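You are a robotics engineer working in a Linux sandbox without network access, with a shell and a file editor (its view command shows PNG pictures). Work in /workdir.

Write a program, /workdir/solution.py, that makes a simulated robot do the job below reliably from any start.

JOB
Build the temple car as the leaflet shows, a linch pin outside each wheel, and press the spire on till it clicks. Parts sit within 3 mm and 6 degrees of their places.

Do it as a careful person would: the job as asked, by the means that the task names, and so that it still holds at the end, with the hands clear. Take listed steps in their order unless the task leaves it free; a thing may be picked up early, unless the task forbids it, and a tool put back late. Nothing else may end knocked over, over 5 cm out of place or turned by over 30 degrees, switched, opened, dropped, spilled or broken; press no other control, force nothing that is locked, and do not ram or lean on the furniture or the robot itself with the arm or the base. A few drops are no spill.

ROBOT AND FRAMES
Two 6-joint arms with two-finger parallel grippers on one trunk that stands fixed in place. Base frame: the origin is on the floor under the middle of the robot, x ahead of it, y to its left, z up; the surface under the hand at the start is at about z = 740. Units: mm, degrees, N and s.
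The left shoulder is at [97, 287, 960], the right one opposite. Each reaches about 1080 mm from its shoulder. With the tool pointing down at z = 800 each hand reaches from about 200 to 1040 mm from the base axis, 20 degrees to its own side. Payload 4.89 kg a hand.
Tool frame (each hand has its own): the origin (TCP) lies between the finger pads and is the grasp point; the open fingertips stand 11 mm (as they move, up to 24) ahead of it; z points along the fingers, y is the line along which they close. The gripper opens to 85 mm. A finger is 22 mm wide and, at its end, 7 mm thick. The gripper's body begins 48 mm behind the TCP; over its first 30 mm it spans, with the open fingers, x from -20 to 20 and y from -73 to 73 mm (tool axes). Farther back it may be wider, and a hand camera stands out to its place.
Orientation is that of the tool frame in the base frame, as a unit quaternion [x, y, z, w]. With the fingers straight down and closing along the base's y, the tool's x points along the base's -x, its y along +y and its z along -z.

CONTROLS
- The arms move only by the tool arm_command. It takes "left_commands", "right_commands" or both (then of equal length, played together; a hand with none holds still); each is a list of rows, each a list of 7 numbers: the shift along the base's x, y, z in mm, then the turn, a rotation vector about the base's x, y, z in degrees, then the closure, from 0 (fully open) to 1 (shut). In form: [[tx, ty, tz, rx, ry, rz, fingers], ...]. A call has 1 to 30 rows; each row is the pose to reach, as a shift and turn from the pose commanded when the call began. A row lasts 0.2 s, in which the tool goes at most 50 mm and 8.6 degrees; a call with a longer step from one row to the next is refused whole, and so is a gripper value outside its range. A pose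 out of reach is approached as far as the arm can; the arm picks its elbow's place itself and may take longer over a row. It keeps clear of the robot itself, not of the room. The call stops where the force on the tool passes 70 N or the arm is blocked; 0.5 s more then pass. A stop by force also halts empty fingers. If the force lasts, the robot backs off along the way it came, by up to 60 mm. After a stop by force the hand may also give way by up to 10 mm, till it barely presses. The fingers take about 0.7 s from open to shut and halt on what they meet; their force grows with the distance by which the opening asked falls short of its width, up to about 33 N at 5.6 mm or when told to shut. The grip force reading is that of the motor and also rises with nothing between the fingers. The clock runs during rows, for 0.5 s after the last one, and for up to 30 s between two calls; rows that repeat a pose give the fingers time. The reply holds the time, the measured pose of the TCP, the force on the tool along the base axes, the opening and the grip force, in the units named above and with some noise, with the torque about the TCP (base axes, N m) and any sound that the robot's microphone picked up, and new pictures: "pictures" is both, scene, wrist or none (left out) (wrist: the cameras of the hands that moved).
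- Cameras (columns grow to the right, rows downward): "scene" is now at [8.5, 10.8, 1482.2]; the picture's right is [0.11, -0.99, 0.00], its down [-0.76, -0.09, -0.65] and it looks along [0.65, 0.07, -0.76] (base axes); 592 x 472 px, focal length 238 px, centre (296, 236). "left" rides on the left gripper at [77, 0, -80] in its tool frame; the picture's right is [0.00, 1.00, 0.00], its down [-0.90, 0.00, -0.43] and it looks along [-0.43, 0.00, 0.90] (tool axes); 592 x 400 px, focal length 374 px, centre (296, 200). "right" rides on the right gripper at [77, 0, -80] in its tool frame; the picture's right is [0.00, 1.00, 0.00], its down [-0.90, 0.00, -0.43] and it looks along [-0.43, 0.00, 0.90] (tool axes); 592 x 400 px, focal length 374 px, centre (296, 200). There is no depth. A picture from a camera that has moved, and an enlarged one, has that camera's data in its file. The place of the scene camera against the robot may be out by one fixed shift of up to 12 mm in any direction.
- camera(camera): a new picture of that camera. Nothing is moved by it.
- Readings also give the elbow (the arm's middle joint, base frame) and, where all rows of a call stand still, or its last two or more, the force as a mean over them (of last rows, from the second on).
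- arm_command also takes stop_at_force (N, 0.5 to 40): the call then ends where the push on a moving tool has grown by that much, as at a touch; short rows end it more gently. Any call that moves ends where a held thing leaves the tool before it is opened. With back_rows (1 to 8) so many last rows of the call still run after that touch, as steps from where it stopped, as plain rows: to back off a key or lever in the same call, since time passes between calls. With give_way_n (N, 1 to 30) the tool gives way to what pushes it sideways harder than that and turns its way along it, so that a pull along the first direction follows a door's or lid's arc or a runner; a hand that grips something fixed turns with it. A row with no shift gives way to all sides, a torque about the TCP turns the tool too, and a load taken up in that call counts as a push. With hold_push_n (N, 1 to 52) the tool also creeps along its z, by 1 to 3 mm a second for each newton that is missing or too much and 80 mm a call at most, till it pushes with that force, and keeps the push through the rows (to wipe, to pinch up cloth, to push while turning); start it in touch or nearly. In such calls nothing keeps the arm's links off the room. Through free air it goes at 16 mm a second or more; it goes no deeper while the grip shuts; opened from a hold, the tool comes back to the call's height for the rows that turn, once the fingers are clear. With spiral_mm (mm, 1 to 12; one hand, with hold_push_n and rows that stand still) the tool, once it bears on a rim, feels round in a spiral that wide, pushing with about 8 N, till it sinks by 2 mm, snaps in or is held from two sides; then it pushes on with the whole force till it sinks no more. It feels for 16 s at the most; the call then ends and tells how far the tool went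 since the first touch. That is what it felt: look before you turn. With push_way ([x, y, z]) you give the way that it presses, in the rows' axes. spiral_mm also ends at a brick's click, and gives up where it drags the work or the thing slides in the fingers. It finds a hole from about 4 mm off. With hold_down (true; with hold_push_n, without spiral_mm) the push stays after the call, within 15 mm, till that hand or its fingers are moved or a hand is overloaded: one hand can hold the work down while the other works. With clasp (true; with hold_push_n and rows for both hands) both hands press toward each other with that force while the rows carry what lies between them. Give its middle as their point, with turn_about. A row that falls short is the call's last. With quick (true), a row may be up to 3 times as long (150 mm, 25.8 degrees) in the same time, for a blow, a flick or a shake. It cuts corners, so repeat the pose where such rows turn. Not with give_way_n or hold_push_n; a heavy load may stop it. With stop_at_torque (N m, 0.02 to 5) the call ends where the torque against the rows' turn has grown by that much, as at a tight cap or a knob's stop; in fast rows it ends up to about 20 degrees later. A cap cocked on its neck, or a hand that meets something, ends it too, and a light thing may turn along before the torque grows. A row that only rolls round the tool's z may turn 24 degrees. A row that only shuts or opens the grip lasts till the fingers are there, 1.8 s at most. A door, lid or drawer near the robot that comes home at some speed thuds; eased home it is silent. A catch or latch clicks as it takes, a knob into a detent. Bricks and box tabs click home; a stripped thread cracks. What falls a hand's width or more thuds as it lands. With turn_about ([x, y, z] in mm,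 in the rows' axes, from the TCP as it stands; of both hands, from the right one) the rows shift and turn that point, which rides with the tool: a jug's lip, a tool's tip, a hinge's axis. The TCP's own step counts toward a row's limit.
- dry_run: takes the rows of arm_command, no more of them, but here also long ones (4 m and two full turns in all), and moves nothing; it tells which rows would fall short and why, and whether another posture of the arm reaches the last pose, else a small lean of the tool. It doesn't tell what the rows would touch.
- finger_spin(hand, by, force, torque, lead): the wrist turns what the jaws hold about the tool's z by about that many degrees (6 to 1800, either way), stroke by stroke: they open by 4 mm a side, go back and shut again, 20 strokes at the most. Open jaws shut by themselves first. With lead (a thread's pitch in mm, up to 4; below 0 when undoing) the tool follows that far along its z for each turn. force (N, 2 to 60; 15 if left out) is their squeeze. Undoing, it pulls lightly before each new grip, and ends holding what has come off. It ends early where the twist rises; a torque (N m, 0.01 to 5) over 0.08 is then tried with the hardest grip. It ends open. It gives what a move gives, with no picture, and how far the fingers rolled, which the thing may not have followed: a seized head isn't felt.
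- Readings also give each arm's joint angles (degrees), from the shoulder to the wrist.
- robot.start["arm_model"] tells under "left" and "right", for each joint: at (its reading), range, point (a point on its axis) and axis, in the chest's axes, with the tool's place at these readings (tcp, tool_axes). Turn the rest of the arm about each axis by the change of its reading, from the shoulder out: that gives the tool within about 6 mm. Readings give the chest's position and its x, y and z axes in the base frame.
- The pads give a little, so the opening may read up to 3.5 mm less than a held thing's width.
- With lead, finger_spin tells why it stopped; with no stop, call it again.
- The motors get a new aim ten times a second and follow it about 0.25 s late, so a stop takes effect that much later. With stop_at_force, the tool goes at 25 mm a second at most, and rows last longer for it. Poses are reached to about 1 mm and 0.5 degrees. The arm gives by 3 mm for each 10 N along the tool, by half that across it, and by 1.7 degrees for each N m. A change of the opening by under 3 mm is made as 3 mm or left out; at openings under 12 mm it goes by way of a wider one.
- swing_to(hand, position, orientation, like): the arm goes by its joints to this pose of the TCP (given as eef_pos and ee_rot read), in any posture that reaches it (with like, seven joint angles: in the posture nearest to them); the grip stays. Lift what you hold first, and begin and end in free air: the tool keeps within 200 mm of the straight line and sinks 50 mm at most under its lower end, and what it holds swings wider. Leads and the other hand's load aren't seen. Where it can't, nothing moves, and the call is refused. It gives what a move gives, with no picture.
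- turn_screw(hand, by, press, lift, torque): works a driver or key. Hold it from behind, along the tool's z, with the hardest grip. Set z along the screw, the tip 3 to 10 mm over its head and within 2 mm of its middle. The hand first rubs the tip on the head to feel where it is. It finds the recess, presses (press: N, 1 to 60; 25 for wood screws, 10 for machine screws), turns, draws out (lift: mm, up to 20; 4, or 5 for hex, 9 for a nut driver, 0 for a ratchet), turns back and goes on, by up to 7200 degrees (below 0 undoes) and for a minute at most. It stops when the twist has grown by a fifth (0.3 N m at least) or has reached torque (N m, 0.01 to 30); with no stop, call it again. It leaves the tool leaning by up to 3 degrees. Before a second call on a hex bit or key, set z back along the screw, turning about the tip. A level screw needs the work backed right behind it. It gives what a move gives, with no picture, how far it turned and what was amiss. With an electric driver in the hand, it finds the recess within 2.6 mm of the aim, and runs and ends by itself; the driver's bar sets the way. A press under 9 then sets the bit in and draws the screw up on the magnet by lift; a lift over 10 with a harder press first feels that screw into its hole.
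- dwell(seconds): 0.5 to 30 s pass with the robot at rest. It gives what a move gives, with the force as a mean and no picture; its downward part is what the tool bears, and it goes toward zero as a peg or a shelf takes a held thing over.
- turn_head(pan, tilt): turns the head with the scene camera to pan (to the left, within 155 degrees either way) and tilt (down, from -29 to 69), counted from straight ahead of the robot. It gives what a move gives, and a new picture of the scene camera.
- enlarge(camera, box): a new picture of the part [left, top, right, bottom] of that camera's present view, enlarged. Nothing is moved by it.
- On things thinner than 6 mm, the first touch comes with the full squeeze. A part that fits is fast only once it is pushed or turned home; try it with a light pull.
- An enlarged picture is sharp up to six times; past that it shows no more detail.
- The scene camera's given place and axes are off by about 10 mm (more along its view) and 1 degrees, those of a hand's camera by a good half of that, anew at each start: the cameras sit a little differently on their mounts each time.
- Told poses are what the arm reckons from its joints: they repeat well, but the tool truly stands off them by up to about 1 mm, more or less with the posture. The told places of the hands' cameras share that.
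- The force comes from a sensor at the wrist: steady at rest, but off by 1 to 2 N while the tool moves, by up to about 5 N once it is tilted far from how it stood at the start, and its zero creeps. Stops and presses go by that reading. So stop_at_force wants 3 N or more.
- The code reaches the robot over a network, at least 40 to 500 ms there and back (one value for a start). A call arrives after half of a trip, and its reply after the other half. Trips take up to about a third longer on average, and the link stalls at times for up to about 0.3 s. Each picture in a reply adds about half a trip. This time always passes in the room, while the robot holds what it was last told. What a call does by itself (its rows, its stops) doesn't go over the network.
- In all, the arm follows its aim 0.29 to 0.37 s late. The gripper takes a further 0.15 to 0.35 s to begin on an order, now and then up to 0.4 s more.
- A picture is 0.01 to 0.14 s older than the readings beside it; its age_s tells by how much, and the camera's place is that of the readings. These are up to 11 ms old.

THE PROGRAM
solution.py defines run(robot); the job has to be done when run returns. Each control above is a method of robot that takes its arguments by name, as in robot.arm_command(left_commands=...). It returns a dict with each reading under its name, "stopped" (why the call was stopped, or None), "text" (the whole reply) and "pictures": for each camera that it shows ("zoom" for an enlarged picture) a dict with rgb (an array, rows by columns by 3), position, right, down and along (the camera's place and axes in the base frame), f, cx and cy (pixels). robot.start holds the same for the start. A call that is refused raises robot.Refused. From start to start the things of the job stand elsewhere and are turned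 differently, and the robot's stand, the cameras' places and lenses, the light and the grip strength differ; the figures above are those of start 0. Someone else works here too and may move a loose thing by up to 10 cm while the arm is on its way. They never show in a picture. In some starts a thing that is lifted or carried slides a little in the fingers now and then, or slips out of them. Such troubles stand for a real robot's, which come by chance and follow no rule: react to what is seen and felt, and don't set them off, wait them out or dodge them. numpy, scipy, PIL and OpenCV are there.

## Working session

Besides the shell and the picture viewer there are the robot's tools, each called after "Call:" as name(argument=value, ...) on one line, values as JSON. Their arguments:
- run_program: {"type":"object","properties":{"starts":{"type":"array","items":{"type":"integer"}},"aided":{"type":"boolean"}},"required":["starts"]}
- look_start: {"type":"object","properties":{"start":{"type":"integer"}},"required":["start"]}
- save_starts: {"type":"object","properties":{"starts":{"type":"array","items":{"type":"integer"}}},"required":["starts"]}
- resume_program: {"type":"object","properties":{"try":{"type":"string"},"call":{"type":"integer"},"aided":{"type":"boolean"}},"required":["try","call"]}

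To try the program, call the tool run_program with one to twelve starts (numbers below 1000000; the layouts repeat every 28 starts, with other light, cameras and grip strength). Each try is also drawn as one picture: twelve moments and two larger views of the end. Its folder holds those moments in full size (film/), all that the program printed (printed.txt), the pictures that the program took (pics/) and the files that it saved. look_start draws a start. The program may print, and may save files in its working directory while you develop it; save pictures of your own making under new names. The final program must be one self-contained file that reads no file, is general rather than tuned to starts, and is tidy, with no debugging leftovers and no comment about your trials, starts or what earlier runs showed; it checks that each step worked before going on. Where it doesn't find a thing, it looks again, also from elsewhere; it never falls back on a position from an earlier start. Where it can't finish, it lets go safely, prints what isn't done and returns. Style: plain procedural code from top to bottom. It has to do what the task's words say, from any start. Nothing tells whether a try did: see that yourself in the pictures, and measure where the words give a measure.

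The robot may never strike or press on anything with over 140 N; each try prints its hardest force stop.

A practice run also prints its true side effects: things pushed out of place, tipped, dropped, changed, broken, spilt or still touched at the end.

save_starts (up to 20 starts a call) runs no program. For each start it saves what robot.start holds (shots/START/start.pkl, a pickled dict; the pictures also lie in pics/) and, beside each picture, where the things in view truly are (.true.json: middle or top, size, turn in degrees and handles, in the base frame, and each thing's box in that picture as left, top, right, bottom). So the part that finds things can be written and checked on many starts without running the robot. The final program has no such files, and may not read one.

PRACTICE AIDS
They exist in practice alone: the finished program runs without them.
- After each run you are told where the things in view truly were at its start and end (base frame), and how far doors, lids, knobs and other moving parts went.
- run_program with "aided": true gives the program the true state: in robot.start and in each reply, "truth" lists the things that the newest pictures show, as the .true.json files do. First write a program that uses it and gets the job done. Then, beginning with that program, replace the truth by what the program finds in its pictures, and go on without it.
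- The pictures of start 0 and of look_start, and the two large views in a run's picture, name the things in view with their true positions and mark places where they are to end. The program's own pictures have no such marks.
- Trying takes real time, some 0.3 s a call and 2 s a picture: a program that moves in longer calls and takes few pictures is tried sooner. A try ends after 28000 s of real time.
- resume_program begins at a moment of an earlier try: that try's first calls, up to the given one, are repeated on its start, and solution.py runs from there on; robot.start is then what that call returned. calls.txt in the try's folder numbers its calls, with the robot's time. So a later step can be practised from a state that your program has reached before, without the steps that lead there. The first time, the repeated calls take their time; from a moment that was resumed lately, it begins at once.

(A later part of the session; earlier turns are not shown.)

Call:
run_program(starts=[56,57,58,59,60,61,62,63,64,65,68,69], aided=true)

```text
start 56: the program ran to its end; ended at 1856 s after 613 calls; force stops 0; side effects: tc wheel1 on the floor; picture: runs/020_start56/film.png
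truly, at the start (base frame, mm): car body middle [580.0, 43.0, 779.0], turned -176.0 degrees; car wheel middle [802.0, 184.0, 768.0], turned -12.0 degrees; linch pin middle [761.0, 5.0, 746.0], turned 79.0 degrees; car pillar middle [530.0, 280.0, 787.0], turned -90.0 degrees; car wheel middle [524.0, 353.0, 768.0], turned 70.0 degrees; linch pin middle [690.0, 182.0, 746.0], turned 90.0 degrees; car pillar middle [590.0, 280.0, 787.0], turned -90.0 degrees; car wheel middle [713.0, -99.0, 768.0], turned 6.0 degrees; linch pin middle [737.0, 74.0, 746.0], turned -85.0 degrees; car pillar middle [530.0, -280.0, 787.0], turned -90.0 degrees; car wheel middle [683.0, -389.0, 768.0], turned -53.0 degrees; linch pin middle [768.0, -247.0, 746.0], turned -3.0 degrees; car pillar middle [590.0, -280.0, 787.0], turned -90.0 degrees; little brass urn middle [663.0, -175.0, 765.0], turned 16.0 degrees; car canopy middle [832.0, 407.0, 795.0], turned -59.0 degrees; green roof tier middle [806.0, -343.0, 752.0], turned 169.0 degrees
truly, at the end (base frame, mm): car body middle [639.0, 41.0, 779.0], turned -176.0 degrees; car wheel middle [579.0, 84.0, 771.0], turned 4.0 degrees; car pillar middle [530.0, 280.0, 787.0], turned -90.0 degrees; car wheel middle [700.0, 539.0, 11.0], turned -105.0 degrees; linch pin middle [690.0, 182.0, 746.0], turned 90.0 degrees; car pillar middle [590.0, 280.0, 787.0], turned -90.0 degrees; car wheel middle [585.0, -8.0, 771.0], turned 4.0 degrees; car pillar middle [530.0, -280.0, 787.0], turned -90.0 degrees; linch pin middle [768.0, -247.0, 746.0], turned -3.0 degrees; car pillar middle [590.0, -280.0, 787.0], turned -90.0 degrees; little brass urn middle [663.0, -175.0, 765.0], turned 16.0 degrees; car canopy middle [832.0, 407.0, 795.0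], turned -59.0 degrees; green roof tier middle [806.0, -343.0, 752.0], turned 169.0 degrees; red roof tier middle [678.0, 345.0, 752.0], turned -88.0 degrees; yellow roof tier middle [532.0, -126.0, 752.0], turned 84.0 degrees; brass spire middle [517.0, -326.0, 752.0], turned -8.0 degrees
Setback: forced drop
Setback: forced drop
Setback: forced drop
Setback: stopped in row 23 (left hand): the held thing left the tool; the commanded pose is now the measured one
Setback: no wheel is to be seen on the table
Setback: no wheel is to be seen on the table
Setback: no wheel is to be seen on the table
Setback: no wheel is to be seen on the table
Setback: no wheel is to be seen on the table
Setback: no wheel is to be seen on the table
Setback: no wheel is to be seen on the table
Setback: no wheel is to be seen on the table
Setback: no wheel is to be seen on the table
Not done: wheel not mounted; pin not mounted; pin not mounted; pin not mounted; pin not mounted; urn not mounted; pillar not mounted; pillar not mounted; pillar not mounted; pillar not mounted; canopy not mounted; green tier not mounted; red tier not mounted; yellow tier not mounted; spire not mounted; spire not clicked

start 57: the program ran to its end; ended at 1507 s after 486 calls; force stops 0; side effects: none; picture: runs/020_start57/film.png
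truly, at the start (base frame, mm): car body middle [669.0, 11.0, 779.0], turned -92.0 degrees; car wheel middle [656.0, 377.0, 768.0], turned -11.0 degrees; linch pin middle [631.0, -108.0, 746.0], turned 111.0 degrees; car pillar middle [530.0, 280.0, 787.0], turned -90.0 degrees; car wheel middle [696.0, 188.0, 768.0], turned -80.0 degrees; linch pin middle [493.0, 135.0, 746.0], turned -72.0 degrees; car pillar middle [590.0, 280.0, 787.0], turned -90.0 degrees; car wheel middle [539.0, -131.0, 768.0], turned -118.0 degrees; linch pin middle [650.0, -284.0, 746.0], turned -43.0 degrees; car pillar middle [530.0, -280.0, 787.0], turned -90.0 degrees; car wheel middle [489.0, 55.0, 768.0], turned 13.0 degrees; car pillar middle [590.0, -280.0, 787.0], turned -90.0 degrees; little brass urn middle [818.0, 171.0, 765.0], turned -13.0 degrees; car canopy middle [802.0, 410.0, 795.0], turned -88.0 degrees; green roof tier middle [611.0, -427.0, 752.0], turned -105.0 degrees; red roof tier middle [554.0, 479.0, 752.0], turned -18.0 degrees
truly, at the end (base frame, mm): 
Setback: forced drop
Setback: forced drop
Setback: no pin is to be seen on the table
Setback: no pin is to be seen on the table
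Setback: no pin is to be seen on the table
Setback: no pin is to be seen on the table
Setback: no pin is to be seen on the table
Setback: no pin is to be seen on the table
Setback: no pin is to be seen on the table
Setback: no pin is to be seen on the table
Setback: no pin is to be seen on the table
Not done: pin not mounted; urn not mounted; pillar not mounted; pillar not mounted; pillar not mounted; pillar not mounted; canopy not mounted; green tier not mounted; red tier not mounted; yellow tier not mounted; spire not mounted; spire not clicked

start 58: the program ran to its end; ended at 1261 s after 510 calls; force stops 0; side effects: none; picture: runs/020_start58/film.png
truly, at the start (base frame, mm): car body middle [735.0, 12.0, 779.0], turned -19.0 degrees; car wheel middle [750.0, 167.0, 769.0], turned 11.0 degrees; linch pin middle [567.0, 42.0, 746.0], turned 58.0 degrees; car pillar middle [630.0, 280.0, 787.0], turned -90.0 degrees; car wheel middle [903.0, 153.0, 768.0], turned 142.0 degrees; linch pin middle [779.0, 433.0, 746.0], turned -47.0 degrees; car pillar middle [690.0, 280.0, 787.0], turned -90.0 degrees; car wheel middle [810.0, -182.0, 768.0], turned -91.0 degrees; linch pin middle [911.0, -69.0, 746.0], turned -20.0 degrees; car pillar middle [630.0, -280.0, 787.0], turned -90.0 degrees; car wheel middle [636.0, -233.0, 768.0], turned 103.0 degrees; linch pin middle [758.0, -284.0, 746.0], turned -67.0 degrees; car pillar middle [690.0, -280.0, 787.0], turned -90.0 degrees; little brass urn middle [808.0, 171.0, 765.0], turned 95.0 degrees; car canopy middle [812.0, 305.0, 795.0], turned 127.0 degrees; green roof tier middle [878.0, -301.0, 752.0], turned 174.0 degrees
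truly, at the end (base frame, mm): car body middle [715.0, -27.0, 779.0], turned -6.0 degrees; car wheel middle [654.0, -67.0, 771.0], turned -6.0 degrees; linch pin middle [786.0, -82.0, 777.0], turned 87.0 degrees; car pillar middle [687.0, 7.0, 853.0], turned -111.0 degrees; car wheel middle [664.0, 24.0, 771.0], turned 174.0 degrees; car pillar middle [681.0, -55.0, 853.0], turned -96.0 degrees; car wheel middle [776.0, 13.0, 771.0], turned 174.0 degrees; linch pin middle [795.0, 11.0, 777.0], turned -21.0 degrees; car pillar middle [750.0, 0.0, 853.0], turned 54.0 degrees; car wheel middle [766.0, -79.0, 771.0], turned 174.0 degrees; linch pin middle [644.0, 26.0, 777.0], turned 85.0 degrees; car pillar middle [743.0, -62.0, 853.0], turned 0.0 degrees; little brass urn middle [715.0, -27.0, 831.0], turned 88.0 degrees; car canopy middle [714.0, -27.0, 943.0], turned 84.0 degrees; green roof tier middle [715.0, -28.0, 927.0], turned -163.0 degrees; red roof tier middle [714.0, -27.0, 951.0], turned 76.0 degrees
Setback: forced drop
Setback: stopped in row 7 (right hand): the held thing left the tool; the commanded pose is now the measured one
Setback: forced drop
The temple car is built and its spire has clicked.

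start 59: the program ran to its end; ended at 1409 s after 570 calls; force stops 0; side effects: none; picture: runs/020_start59/film.png
truly, at the start (base frame, mm): car body middle [673.0, 74.0, 779.0], turned 179.0 degrees; car wheel middle [525.0, 390.0, 768.0], turned -105.0 degrees; linch pin middle [729.0, -45.0, 746.0], turned 160.0 degrees; car pillar middle [530.0, 330.0, 787.0], turned -90.0 degrees; car wheel middle [790.0, 188.0, 768.0], turned -87.0 degrees; linch pin middle [540.0, 142.0, 746.0], turned -148.0 degrees; car pillar middle [590.0, 330.0, 787.0], turned -90.0 degrees; car wheel middle [770.0, -222.0, 768.0], turned -76.0 degrees; linch pin middle [676.0, -157.0, 746.0], turned -1.0 degrees; car pillar middle [530.0, -230.0, 787.0], turned -90.0 degrees; car wheel middle [674.0, -397.0, 768.0], turned 9.0 degrees; linch pin middle [634.0, -92.0, 746.0], turned -69.0 degrees; car pillar middle [590.0, -230.0, 787.0], turned -90.0 degrees; little brass urn middle [724.0, 245.0, 766.0], turned 48.0 degrees; car canopy middle [880.0, 424.0, 795.0], turned 7.0 degrees; green roof tier middle [803.0, -327.0, 752.0], turned 48.0 degrees
truly, at the end (base frame, mm): car body middle [633.0, 54.0, 779.0], turned -169.0 degrees; linch pin middle [716.0, 24.0, 777.0], turned -94.0 degrees; car pillar middle [670.0, 29.0, 853.0], turned 131.0 degrees; car wheel middle [698.0, 20.0, 771.0], turned -169.0 degrees; linch pin middle [568.0, -6.0, 777.0], turned -4.0 degrees; car pillar middle [597.0, 79.0, 853.0], turned -109.0 degrees; car wheel middle [569.0, 88.0, 771.0], turned -169.0 degrees; linch pin middle [551.0, 85.0, 777.0], turned 46.0 degrees; car pillar middle [609.0, 17.0, 853.0], turned -79.0 degrees; car wheel middle [586.0,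 -2.0, 771.0], turned 11.0 degrees; little brass urn middle [633.0, 55.0, 831.0], turned 29.0 degrees; car canopy middle [634.0, 54.0, 943.0], turned 11.0 degrees; green roof tier middle [634.0, 54.0, 927.0], turned 72.0 degrees; red roof tier middle [634.0, 54.0, 951.0], turned -86.0 degrees; yellow roof tier middle [634.0, 55.0, 975.0], turned 108.0 degrees; brass spire middle [634.0, 54.0, 1010.0], turned -94.0 degrees
Setback: forced drop
Setback: the fingers shut to 0 mm on the pin
Setback: forced drop
Setback: forced drop
Setback: forced drop
The temple car is built and its spire has clicked.

start 60: the program ran to its end; ended at 1586 s after 519 calls; force stops 0; side effects: tc pin0 on the floor; picture: runs/020_start60/film.png
truly, at the start (base frame, mm): car body middle [633.0, 36.0, 779.0], turned -7.0 degrees; car wheel middle [532.0, 301.0, 768.0], turned -62.0 degrees; linch pin middle [503.0, 9.0, 746.0], turned -125.0 degrees; car pillar middle [530.0, 230.0, 787.0], turned -90.0 degrees; car wheel middle [780.0, -54.0, 768.0], turned -133.0 degrees; linch pin middle [747.0, 226.0, 746.0], turned 69.0 degrees; car pillar middle [590.0, 230.0, 787.0], turned -90.0 degrees; car wheel middle [695.0, -362.0, 768.0], turned -101.0 degrees; linch pin middle [619.0, -421.0, 746.0], turned 52.0 degrees; car pillar middle [530.0, -330.0, 787.0], turned -90.0 degrees; car wheel middle [660.0, -171.0, 768.0], turned 161.0 degrees; linch pin middle [544.0, -92.0, 746.0], turned 14.0 degrees; car pillar middle [590.0, -330.0, 787.0], turned -90.0 degrees; little brass urn middle [491.0, -57.0, 765.0], turned 32.0 degrees; car canopy middle [662.0, 375.0, 795.0], turned -34.0 degrees; green roof tier middle [869.0, -353.0, 752.0], turned -75.0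 degrees
truly, at the end (base frame, mm): car body middle [652.0, -3.0, 779.0], turned -7.0 degrees; car wheel middle [591.0, -42.0, 771.0], turned -7.0 degrees; linch pin middle [418.0, -487.0, 6.0], turned 175.0 degrees; car pillar middle [530.0, 230.0, 787.0], turned -90.0 degrees; car wheel middle [703.0, -56.0, 771.0], turned -7.0 degrees; car pillar middle [590.0, 230.0, 787.0], turned -90.0 degrees; car wheel middle [602.0, 49.0, 771.0], turned -7.0 degrees; car pillar middle [530.0, -330.0, 787.0], turned -90.0 degrees; linch pin middle [722.0, -59.0, 777.0], turned -173.0 degrees; car pillar middle [590.0, -330.0, 787.0], turned -90.0 degrees; little brass urn middle [491.0, -57.0, 765.0], turned 32.0 degrees; car canopy middle [662.0, 375.0, 795.0], turned -34.0 degrees; green roof tier middle [869.0, -353.0, 752.0], turned -75.0 degrees; red roof tier middle [512.0, 397.0, 752.0], turned 90.0 degrees; yellow roof tier middle [652.0, -534.0, 752.0], turned 18.0 degrees; brass spire middle [509.0, -228.0, 752.0], turned 133.0 degrees
Setback: forced drop
Setback: forced drop
Setback: forced drop
Setback: forced drop
Setback: no pin is to be seen on the table
Setback: no pin is to be seen on the table
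Setback: no pin is to be seen on the table
Setback: no pin is to be seen on the table
Setback: no pin is to be seen on the table
Setback: no pin is to be seen on the table
Setback: no pin is to be seen on the table
Setback: no pin is to be seen on the table
Setback: no pin is to be seen on the table
Not done: pin not mounted; urn not mounted; pillar not mounted; pillar not mounted; pillar not mounted; pillar not mounted; canopy not mounted; green tier not mounted; red tier not mounted; yellow tier not mounted; spire not mounted; spire not clicked

start 61: the program ran to its end; ended at 1394 s after 453 calls; force stops 0; side effects: tc wheel0 on the floor; picture: runs/020_start61/film.png
truly, at the start (base frame, mm): car body middle [735.0, -25.0, 779.0], turned 10.0 degrees; car wheel middle [593.0, 168.0, 768.0], turned -35.0 degrees; linch pin middle [814.0, 227.0, 746.0], turned -92.0 degrees; car pillar middle [630.0, 230.0, 787.0], turned -90.0 degrees; car wheel middle [891.0, 217.0, 768.0], turned 21.0 degrees; linch pin middle [712.0, 285.0, 746.0], turned 47.0 degrees; car pillar middle [690.0, 230.0, 787.0], turned -90.0 degrees; car wheel middle [641.0, -208.0, 768.0], turned 106.0 degrees; linch pin middle [666.0, -385.0, 746.0], turned 119.0 degrees; car pillar middle [630.0, -330.0, 787.0], turned -90.0 degrees; car wheel middle [917.0, -487.0, 768.0], turned 58.0 degrees; linch pin middle [918.0, -391.0, 746.0], turned -163.0 degrees; car pillar middle [690.0, -330.0, 787.0], turned -90.0 degrees; little brass urn middle [598.0, -42.0, 765.0], turned 83.0 degrees; car canopy middle [925.0, 316.0, 795.0], turned 86.0 degrees; green roof tier middle [788.0, -352.0, 752.0], turned 136.0 degrees
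truly, at the end (base frame, mm): car body middle [715.0, -25.0, 779.0], turned -2.0 degrees; linch pin middle [814.0, 227.0, 746.0], turned -92.0 degrees; car pillar middle [630.0, 230.0, 787.0], turned -90.0 degrees; car wheel middle [657.0, -69.0, 771.0], turned -2.0 degrees; car pillar middle [690.0, 230.0, 787.0], turned -90.0 degrees; car wheel middle [660.0, 22.0, 771.0], turned 178.0 degrees; linch pin middle [666.0, -385.0, 746.0], turned 119.0 degrees; car pillar middle [630.0, -330.0, 787.0], turned -90.0 degrees; linch pin middle [918.0, -391.0, 746.0], turned -163.0 degrees; car pillar middle [690.0, -330.0, 787.0], turned -90.0 degrees; little brass urn middle [790.0, -181.0, 765.0], turned 12.0 degrees; car canopy middle [925.0, 316.0, 795.0], turned 86.0 degrees; green roof tier middle [787.0, -352.0, 752.0], turned 136.0 degrees; red roof tier middle [734.0, 367.0, 752.0], turned -91.0 degrees; yellow roof tier middle [966.0, -288.0, 752.0], turned -179.0 degrees; brass spire middle [715.0, -212.0, 752.0], turned -108.0 degrees
Setback: forced drop
Setback: forced drop
Setback: forced drop
Setback: no wheel is to be seen on the table
Setback: no wheel is to be seen on the table
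Setback: no wheel is to be seen on the table
Setback: no wheel is to be seen on the table
Setback: no wheel is to be seen on the table
Setback: no wheel is to be seen on the table
Setback: no wheel is to be seen on the table
Setback: no wheel is to be seen on the table
Setback: no wheel is to be seen on the table
Not done: wheel not mounted; pin not mounted; pin not mounted; pin not mounted; pin not mounted; urn not mounted; pillar not mounted; pillar not mounted; pillar not mounted; pillar not mounted; canopy not mounted; green tier not mounted; red tier not mounted; yellow tier not mounted; spire not mounted; spire not clicked

start 62: the program ran to its end; ended at 940 s after 374 calls; force stops 0; side effects: none; picture: runs/020_start62/film.png
truly, at the start (base frame, mm): car body middle [841.0, -94.0, 779.0], turned 13.0 degrees; car wheel middle [691.0, -140.0, 768.0], turned -127.0 degrees; linch pin middle [836.0, 47.0, 746.0], turned -152.0 degrees; car pillar middle [680.0, 180.0, 787.0], turned -90.0 degrees; car wheel middle [726.0, 96.0, 769.0], turned -58.0 degrees; linch pin middle [987.0, -7.0, 746.0], turned -47.0 degrees; car pillar middle [740.0, 180.0, 787.0], turned -90.0 degrees; car wheel middle [696.0, -606.0, 768.0], turned 122.0 degrees; linch pin middle [827.0, -334.0, 746.0], turned 117.0 degrees; car pillar middle [680.0, -380.0, 787.0], turned -90.0 degrees; car wheel middle [1007.0, -79.0, 768.0], turned -3.0 degrees; linch pin middle [809.0, -487.0, 746.0], turned -103.0 degrees; car pillar middle [740.0, -380.0, 787.0], turned -90.0 degrees; little brass urn middle [652.0, -42.0, 765.0], turned 113.0 degrees; car canopy middle [932.0, 225.0, 795.0], turned -95.0 degrees; green roof tier middle [960.0, -436.0,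 752.0], turned -115.0 degrees
truly, at the end (base frame, mm): car body middle [801.0, -92.0, 779.0], turned -11.0 degrees; car wheel middle [738.0, -127.0, 771.0], turned 169.0 degrees; linch pin middle [836.0, 47.0, 746.0], turned -152.0 degrees; car pillar middle [680.0, 180.0, 787.0], turned -90.0 degrees; car wheel middle [835.0, -260.0, 751.0], turned 107.0 degrees; car pillar middle [740.0, 180.0, 787.0], turned -90.0 degrees; car wheel middle [755.0, -36.0, 771.0], turned 169.0 degrees; car pillar middle [680.0, -380.0, 787.0], turned -90.0 degrees; car wheel middle [731.0, -240.0, 751.0], turned -155.0 degrees; linch pin middle [809.0, -487.0, 746.0], turned -103.0 degrees; car pillar middle [740.0, -380.0, 787.0], turned -90.0 degrees; little brass urn middle [652.0, -42.0, 765.0], turned 113.0 degrees; car canopy middle [932.0, 225.0, 795.0], turned -95.0 degrees; green roof tier middle [960.0, -436.0, 752.0], turned -115.0 degrees; red roof tier middle [799.0, 321.0, 752.0], turned 90.0 degrees; yellow roof tier middle [688.0, -468.0, 752.0], turned -175.0 degrees
Setback: forced drop
Setback: the fingers shut to 0 mm on the wheel
Setback: forced drop
Setback: the fingers shut to 0 mm on the wheel
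Setback: the fingers shut to 0 mm on the wheel
Setback: the fingers shut to 0 mm on the wheel
Setback: the wheel cannot be got at where it lies
Setback: the wheel cannot be got at where it lies
Not done: wheel not mounted; wheel not mounted; pin not mounted; pin not mounted; pin not mounted; pin not mounted; urn not mounted; pillar not mounted; pillar not mounted; pillar not mounted; pillar not mounted; canopy not mounted; green tier not mounted; red tier not mounted; yellow tier not mounted; spire not mounted; spire not clicked

start 63: the program ran to its end; ended at 1709 s after 700 calls; force stops 0; side effects: none; picture: runs/020_start63/film.png
truly, at the start (base frame, mm): car body middle [702.0, -5.0, 779.0], turned 90.0 degrees; car wheel middle [487.0, -179.0, 768.0], turned -147.0 degrees; linch pin middle [633.0, 229.0, 746.0], turned 13.0 degrees; car pillar middle [530.0, 180.0, 787.0], turned -90.0 degrees; car wheel middle [827.0, 336.0, 768.0], turned 97.0 degrees; linch pin middle [589.0, 33.0, 746.0], turned -123.0 degrees; car pillar middle [590.0, 180.0, 787.0], turned -90.0 degrees; car wheel middle [534.0, -29.0, 768.0], turned -30.0 degrees; linch pin middle [746.0, -176.0, 746.0], turned 111.0 degrees; car pillar middle [530.0, -380.0, 787.0], turned -90.0 degrees; car wheel middle [610.0, -192.0, 768.0], turned -53.0 degrees; linch pin middle [704.0, -347.0, 746.0], turned 63.0 degrees; car pillar middle [590.0, -380.0, 787.0], turned -90.0 degrees; little brass urn middle [530.0, -248.0, 765.0], turned -21.0 degrees; car canopy middle [782.0, 214.0, 795.0], turned -30.0 degrees; green roof tier middle [532.0, -527.0, 752.0], turned 99.0 degrees
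truly, at the end (base frame, mm): car body middle [663.0, -83.0, 779.0], turned 78.0 degrees; car wheel middle [606.0, -130.0, 771.0], turned -102.0 degrees; car wheel middle [630.0, -19.0, 771.0], turned 78.0 degrees; car pillar middle [625.0, -108.0, 853.0], turned -102.0 degrees; car wheel middle [720.0, -38.0, 771.0], turned -102.0 degrees; car pillar middle [638.0, -47.0, 853.0], turned -57.0 degrees; car wheel middle [696.0, -149.0, 771.0], turned 78.0 degrees; little brass urn middle [663.0, -83.0, 831.0], turned -3.0 degrees; car canopy middle [663.0, -84.0, 943.0], turned -12.0 degrees; green roof tier middle [663.0, -84.0, 927.0], turned 148.0 degrees; red roof tier middle [596.0, 271.0, 752.0], turned 90.0 degrees; yellow roof tier middle [817.0, -501.0, 752.0], turned 54.0 degrees; brass spire middle [685.0, -401.0, 752.0], turned -89.0 degrees
Setback: stopped in row 7 (left hand): the held thing left the tool; the commanded pose is now the measured one
Setback: forced drop
Setback: forced drop
Setback: forced drop
Setback: stopped in row 12 (right hand): the held thing left the tool; the commanded pose is now the measured one
Setback: forced drop
Setback: forced drop
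Setback: the red tier cannot be got at where it lies
Setback: the red tier cannot be got at where it lies
Setback: the red tier cannot be got at where it lies
Not done: red tier not mounted; yellow tier not mounted; spire not mounted; spire not clicked

start 64: the program ran to its end; ended at 1914 s after 779 calls; force stops 0; side effects: none; picture: runs/020_start64/film.png
truly, at the start (base frame, mm): car body middle [780.0, -57.0, 779.0], turned -92.0 degrees; car wheel middle [667.0, 154.0, 768.0], turned -166.0 degrees; linch pin middle [736.0, 348.0, 746.0], turned 94.0 degrees; car pillar middle [630.0, 230.0, 787.0], turned -90.0 degrees; car wheel middle [882.0, 93.0, 768.0], turned -119.0 degrees; linch pin middle [653.0, 36.0, 746.0], turned -67.0 degrees; car pillar middle [690.0, 230.0, 787.0], turned -90.0 degrees; car wheel middle [695.0, -386.0, 768.0], turned 139.0 degrees; linch pin middle [739.0, 98.0, 746.0], turned 173.0 degrees; car pillar middle [630.0, -330.0, 787.0], turned -90.0 degrees; car wheel middle [720.0, -205.0, 768.0], turned 25.0 degrees; linch pin middle [902.0, -143.0, 746.0], turned 13.0 degrees; car pillar middle [690.0, -330.0, 787.0], turned -90.0 degrees; little brass urn middle [655.0, -44.0, 765.0], turned 9.0 degrees; car canopy middle [843.0, 306.0, 795.0], turned 175.0 degrees; green roof tier middle [883.0, -437.0, 752.0], turned 87.0 degrees
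truly, at the end (base frame, mm): car body middle [720.0, -11.0, 779.0], turned -74.0 degrees; car wheel middle [660.0, 31.0, 771.0], turned 106.0 degrees; linch pin middle [784.0, -72.0, 777.0], turned -110.0 degrees; car pillar middle [683.0, 11.0, 853.0], turned -59.0 degrees; car wheel middle [748.0, 59.0, 771.0], turned -76.0 degrees; linch pin middle [744.0, 75.0, 777.0], turned 91.0 degrees; car pillar middle [699.0, -48.0, 853.0], turned -74.0 degrees; car wheel middle [780.0, -53.0, 771.0], turned 106.0 degrees; linch pin middle [656.0, 50.0, 777.0], turned 34.0 degrees; car pillar middle [741.0, 27.0, 853.0], turned -29.0 degrees; car wheel middle [691.0, -78.0, 771.0], turned 106.0 degrees; linch pin middle [696.0, -96.0, 777.0], turned -162.0 degrees; car pillar middle [758.0, -32.0, 853.0], turned -45.0 degrees; little brass urn middle [721.0, -10.0, 831.0], turned 166.0 degrees; car canopy middle [720.0, -10.0, 943.0], turned -165.0 degrees; green roof tier middle [720.0, -10.0, 927.0], turned 120.0 degrees
Setback: forced drop
Setback: forced drop
Setback: the fingers shut to 16 mm on the pin
Setback: forced drop
Setback: forced drop
Setback: forced drop
Setback: forced drop
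Setback: the pillar cannot be got at where it lies
Not done: wheel not sitting right

start 65: the program ran to its end; ended at 1403 s after 499 calls; force stops 2, the hardest at 70 N; side effects: none; picture: runs/020_start65/film.png
truly, at the start (base frame, mm): car body middle [757.0, -9.0, 779.0], turned 103.0 degrees; car wheel middle [830.0, 306.0, 768.0], turned -178.0 degrees; linch pin middle [815.0, 118.0, 746.0], turned 83.0 degrees; car pillar middle [580.0, 280.0, 787.0], turned -90.0 degrees; car wheel middle [691.0, 238.0, 768.0], turned -131.0 degrees; linch pin middle [739.0, 181.0, 746.0], turned 116.0 degrees; car pillar middle [640.0, 280.0, 787.0], turned -90.0 degrees; car wheel middle [752.0, -243.0, 768.0], turned 5.0 degrees; linch pin middle [685.0, -295.0, 746.0], turned 127.0 degrees; car pillar middle [580.0, -280.0, 787.0], turned -90.0 degrees; car wheel middle [755.0, -405.0, 768.0], turned -52.0 degrees; linch pin middle [619.0, -204.0, 747.0], turned 52.0 degrees; car pillar middle [640.0, -280.0, 787.0], turned -90.0 degrees; little brass urn middle [554.0, 110.0, 765.0], turned -177.0 degrees; car canopy middle [787.0, 421.0, 795.0], turned 51.0 degrees; green roof tier middle [607.0, -380.0, 752.0], turned 96.0 degrees
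truly, at the end (base frame, mm): car body middle [718.0, 11.0, 779.0], turned 103.0 degrees; car wheel middle [661.0, 55.0, 771.0], turned 103.0 degrees; car pillar middle [580.0, 280.0, 787.0], turned -90.0 degrees; car wheel middle [750.0, 77.0, 771.0], turned 103.0 degrees; car pillar middle [640.0, 280.0, 787.0], turned -90.0 degrees; car pillar middle [580.0, -280.0, 787.0], turned -90.0 degrees; car wheel middle [686.0, -54.0, 771.0], turned 103.0 degrees; linch pin middle [905.0, -24.0, 746.0], turned 177.0 degrees; car pillar middle [640.0, -280.0, 787.0], turned -90.0 degrees; little brass urn middle [554.0, 110.0, 765.0], turned -177.0 degrees; car canopy middle [787.0, 421.0, 795.0], turned 51.0 degrees; green roof tier middle [607.0, -380.0, 752.0], turned 96.0 degrees; red roof tier middle [641.0, 431.0, 752.0], turned -149.0 degrees; yellow roof tier middle [571.0, -56.0, 752.0], turned 90.0 degrees
Setback: forced drop
Setback: stopped in row 6 (left hand): the held thing left the tool; the commanded pose is now the measured one
Setback: forced drop
Setback: forced drop
Setback: forced drop
Setback: forced drop
Setback: the fingers met something on the way to the pin
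Setback: the fingers shut to 16 mm on the pin
Setback: the fingers met something on the way to the pin
Setback: the fingers shut to 16 mm on the pin
Setback: the fingers shut to 16 mm on the pin
Setback: the fingers shut to 16 mm on the pin
Setback: the fingers shut to 16 mm on the pin
Setback: the pin cannot be got at where it lies
Setback: the pin cannot be got at where it lies
Not done: pin not mounted; urn not mounted; pillar not mounted; pillar not mounted; pillar not mounted; pillar not mounted; canopy not mounted; green tier not mounted; red tier not mounted; yellow tier not mounted; spire not mounted; spire not clicked

start 68: the program ran to its end; ended at 2285 s after 762 calls; force stops 0; side effects: tc pillar0 on the floor; picture: runs/020_start68/film.png
truly, at the start (base frame, mm): car body middle [706.0, -109.0, 779.0], turned -85.0 degrees; car wheel middle [603.0, 27.0, 768.0], turned -80.0 degrees; linch pin middle [784.0, 89.0, 746.0], turned 37.0 degrees; car pillar middle [530.0, 180.0, 787.0], turned -90.0 degrees; car wheel middle [737.0, 27.0, 768.0], turned 94.0 degrees; car pillar middle [590.0, 180.0, 787.0], turned -90.0 degrees; car wheel middle [644.0, -327.0, 768.0], turned 85.0 degrees; linch pin middle [764.0, -245.0, 746.0], turned -176.0 degrees; car pillar middle [530.0, -380.0, 787.0], turned -90.0 degrees; car wheel middle [533.0, -231.0, 768.0], turned -81.0 degrees; linch pin middle [584.0, -455.0, 746.0], turned 81.0 degrees; car pillar middle [590.0, -380.0, 787.0], turned -90.0 degrees; little brass urn middle [540.0, -171.0, 765.0], turned -6.0 degrees; car canopy middle [705.0, 283.0, 795.0], turned 175.0 degrees; green roof tier middle [779.0, -408.0, 752.0], turned 85.0 degrees; red roof tier middle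 [537.0, 250.0, 752.0], turned -9.0 degrees
truly, at the end (base frame, mm): car body middle [669.0, -129.0, 779.0], turned -86.0 degrees; car wheel middle [619.0, -75.0, 771.0], turned -86.0 degrees; car pillar middle [328.0, -175.0, 8.0], turned -145.0 degrees; car wheel middle [627.0, -189.0, 771.0], turned 94.0 degrees; car pillar middle [641.0, -162.0, 853.0], turned -116.0 degrees; car wheel middle [711.0, -70.0, 771.0], turned -86.0 degrees; car pillar middle [698.0, -96.0, 853.0], turned -56.0 degrees; car wheel middle [719.0, -183.0, 771.0], turned -86.0 degrees; car pillar middle [702.0, -158.0, 853.0], turned -71.0 degrees; little brass urn middle [669.0, -128.0, 831.0], turned -1.0 degrees; car canopy middle [671.0, 319.0, 795.0], turned 165.0 degrees; green roof tier middle [779.0, -408.0, 752.0], turned 85.0 degrees; red roof tier middle [537.0, 250.0, 752.0], turned -9.0 degrees; yellow roof tier middle [659.0, -454.0, 752.0], turned 169.0 degrees; brass spire middle [708.0, -542.0, 752.0], turned 129.0 degrees
Setback: forced drop
Setback: forced drop
Setback: forced drop
Setback: forced drop
Setback: forced drop
Setback: no pillar is to be seen on the table
Setback: no pillar is to be seen on the table
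Setback: no pillar is to be seen on the table
Setback: no pillar is to be seen on the table
Setback: no pillar is to be seen on the table
Setback: no pillar is to be seen on the table
Setback: no pillar is to be seen on the table
Setback: no pillar is to be seen on the table
Not done: pillar not mounted; canopy not mounted; green tier not mounted; red tier not mounted; yellow tier not mounted; spire not mounted; spire not clicked

start 69: the program ran to its end; ended at 1458 s after 598 calls; force stops 0; side effects: none; picture: runs/020_start69/film.png
truly, at the start (base frame, mm): car body middle [619.0, -16.0, 779.0], turned -92.0 degrees; car wheel middle [636.0, 177.0, 768.0], turned 167.0 degrees; linch pin middle [569.0, 431.0, 746.0], turned 120.0 degrees; car pillar middle [480.0, 280.0, 787.0], turned -90.0 degrees; car wheel middle [531.0, 157.0, 768.0], turned -100.0 degrees; linch pin middle [497.0, -20.0, 746.0], turned -158.0 degrees; car pillar middle [540.0, 280.0, 787.0], turned -90.0 degrees; car wheel middle [559.0, -344.0, 768.0], turned 106.0 degrees; linch pin middle [486.0, -96.0, 746.0], turned -28.0 degrees; car pillar middle [480.0, -280.0, 787.0], turned -90.0 degrees; car wheel middle [615.0, -469.0, 768.0], turned 61.0 degrees; linch pin middle [795.0, -402.0, 746.0], turned -31.0 degrees; car pillar middle [540.0, -280.0, 787.0], turned -90.0 degrees; little brass urn middle [664.0, 339.0, 765.0], turned -141.0 degrees; car canopy middle [838.0, 360.0, 795.0], turned 92.0 degrees; green roof tier middle [679.0, -328.0, 752.0], turned 152.0 degrees
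truly, at the end (base frame, mm): car body middle [619.0, -16.0, 779.0], turned -92.0 degrees; car wheel middle [575.0, 42.0, 771.0], turned 88.0 degrees; linch pin middle [577.0, 61.0, 777.0], turned 132.0 degrees; car pillar middle [590.0, 16.0, 853.0], turned -122.0 degrees; car wheel middle [667.0, 39.0, 771.0], turned -92.0 degrees; linch pin middle [571.0, -91.0, 777.0], turned -167.0 degrees; car pillar middle [650.0, -48.0, 853.0], turned -122.0 degrees; car wheel middle [663.0, -74.0, 771.0], turned 88.0 degrees; linch pin middle [668.0, 58.0, 777.0], turned -41.0 degrees; car pillar middle [587.0, -46.0, 853.0], turned -89.0 degrees; car wheel middle [571.0, -71.0, 771.0], turned 88.0 degrees; linch pin middle [663.0, -94.0, 777.0], turned -88.0 degrees; little brass urn middle [620.0, -17.0, 831.0], turned -173.0 degrees; car canopy middle [619.0, -17.0, 943.0], turned 88.0 degrees; green roof tier middle [619.0, -17.0, 927.0], turned 178.0 degrees; red roof tier middle [619.0, -17.0, 951.0], turned -51.0 degrees
Setback: forced drop
Setback: forced drop
Setback: forced drop
Setback: forced drop
Setback: forced drop
Setback: forced drop
The temple car is built and its spire has clicked.
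```

```bash
cd /workdir; ls; ls dev; wc -l dev/src/*.py
```

```text
dev
mont.py
pics
runs
shots
showtruth.py
solution.py
start0
tmp
base0.py
base1.py
build.py
dims.py
dims2.py
ed.py
fake.py
lf.sh
lg.py
mkresume.py
sol.py
src
sumlog.sh
t1.py
t10.py
t11.py
t12.py
t13.py
t14.py
t15.py
t16.py
t17.py
t18.py
t19.py
t2.py
t20.py
t21.py
t3.py
t4.py
t5.py
t6.py
t7.py
t8.py
t9.py
v.py
x_close.py
x_drop.py
x_gather.py
x_resume.py
x_run.py
x_survey.py
x_trace.py
    22 dev/src/00_head.py
     3 dev/src/05_trace.py
   230 dev/src/10_geometry.py
   126 dev/src/20_parts.py
   205 dev/src/30_vision.py
   149 dev/src/40_arms.py
   196 dev/src/50_motion.py
   364 dev/src/55_finding.py
   309 dev/src/60_looking.py
   427 dev/src/70_handling.py
   167 dev/src/75_site.py
   361 dev/src/80_mounting.py
   115 dev/src/90_job.py
  2674 total
```

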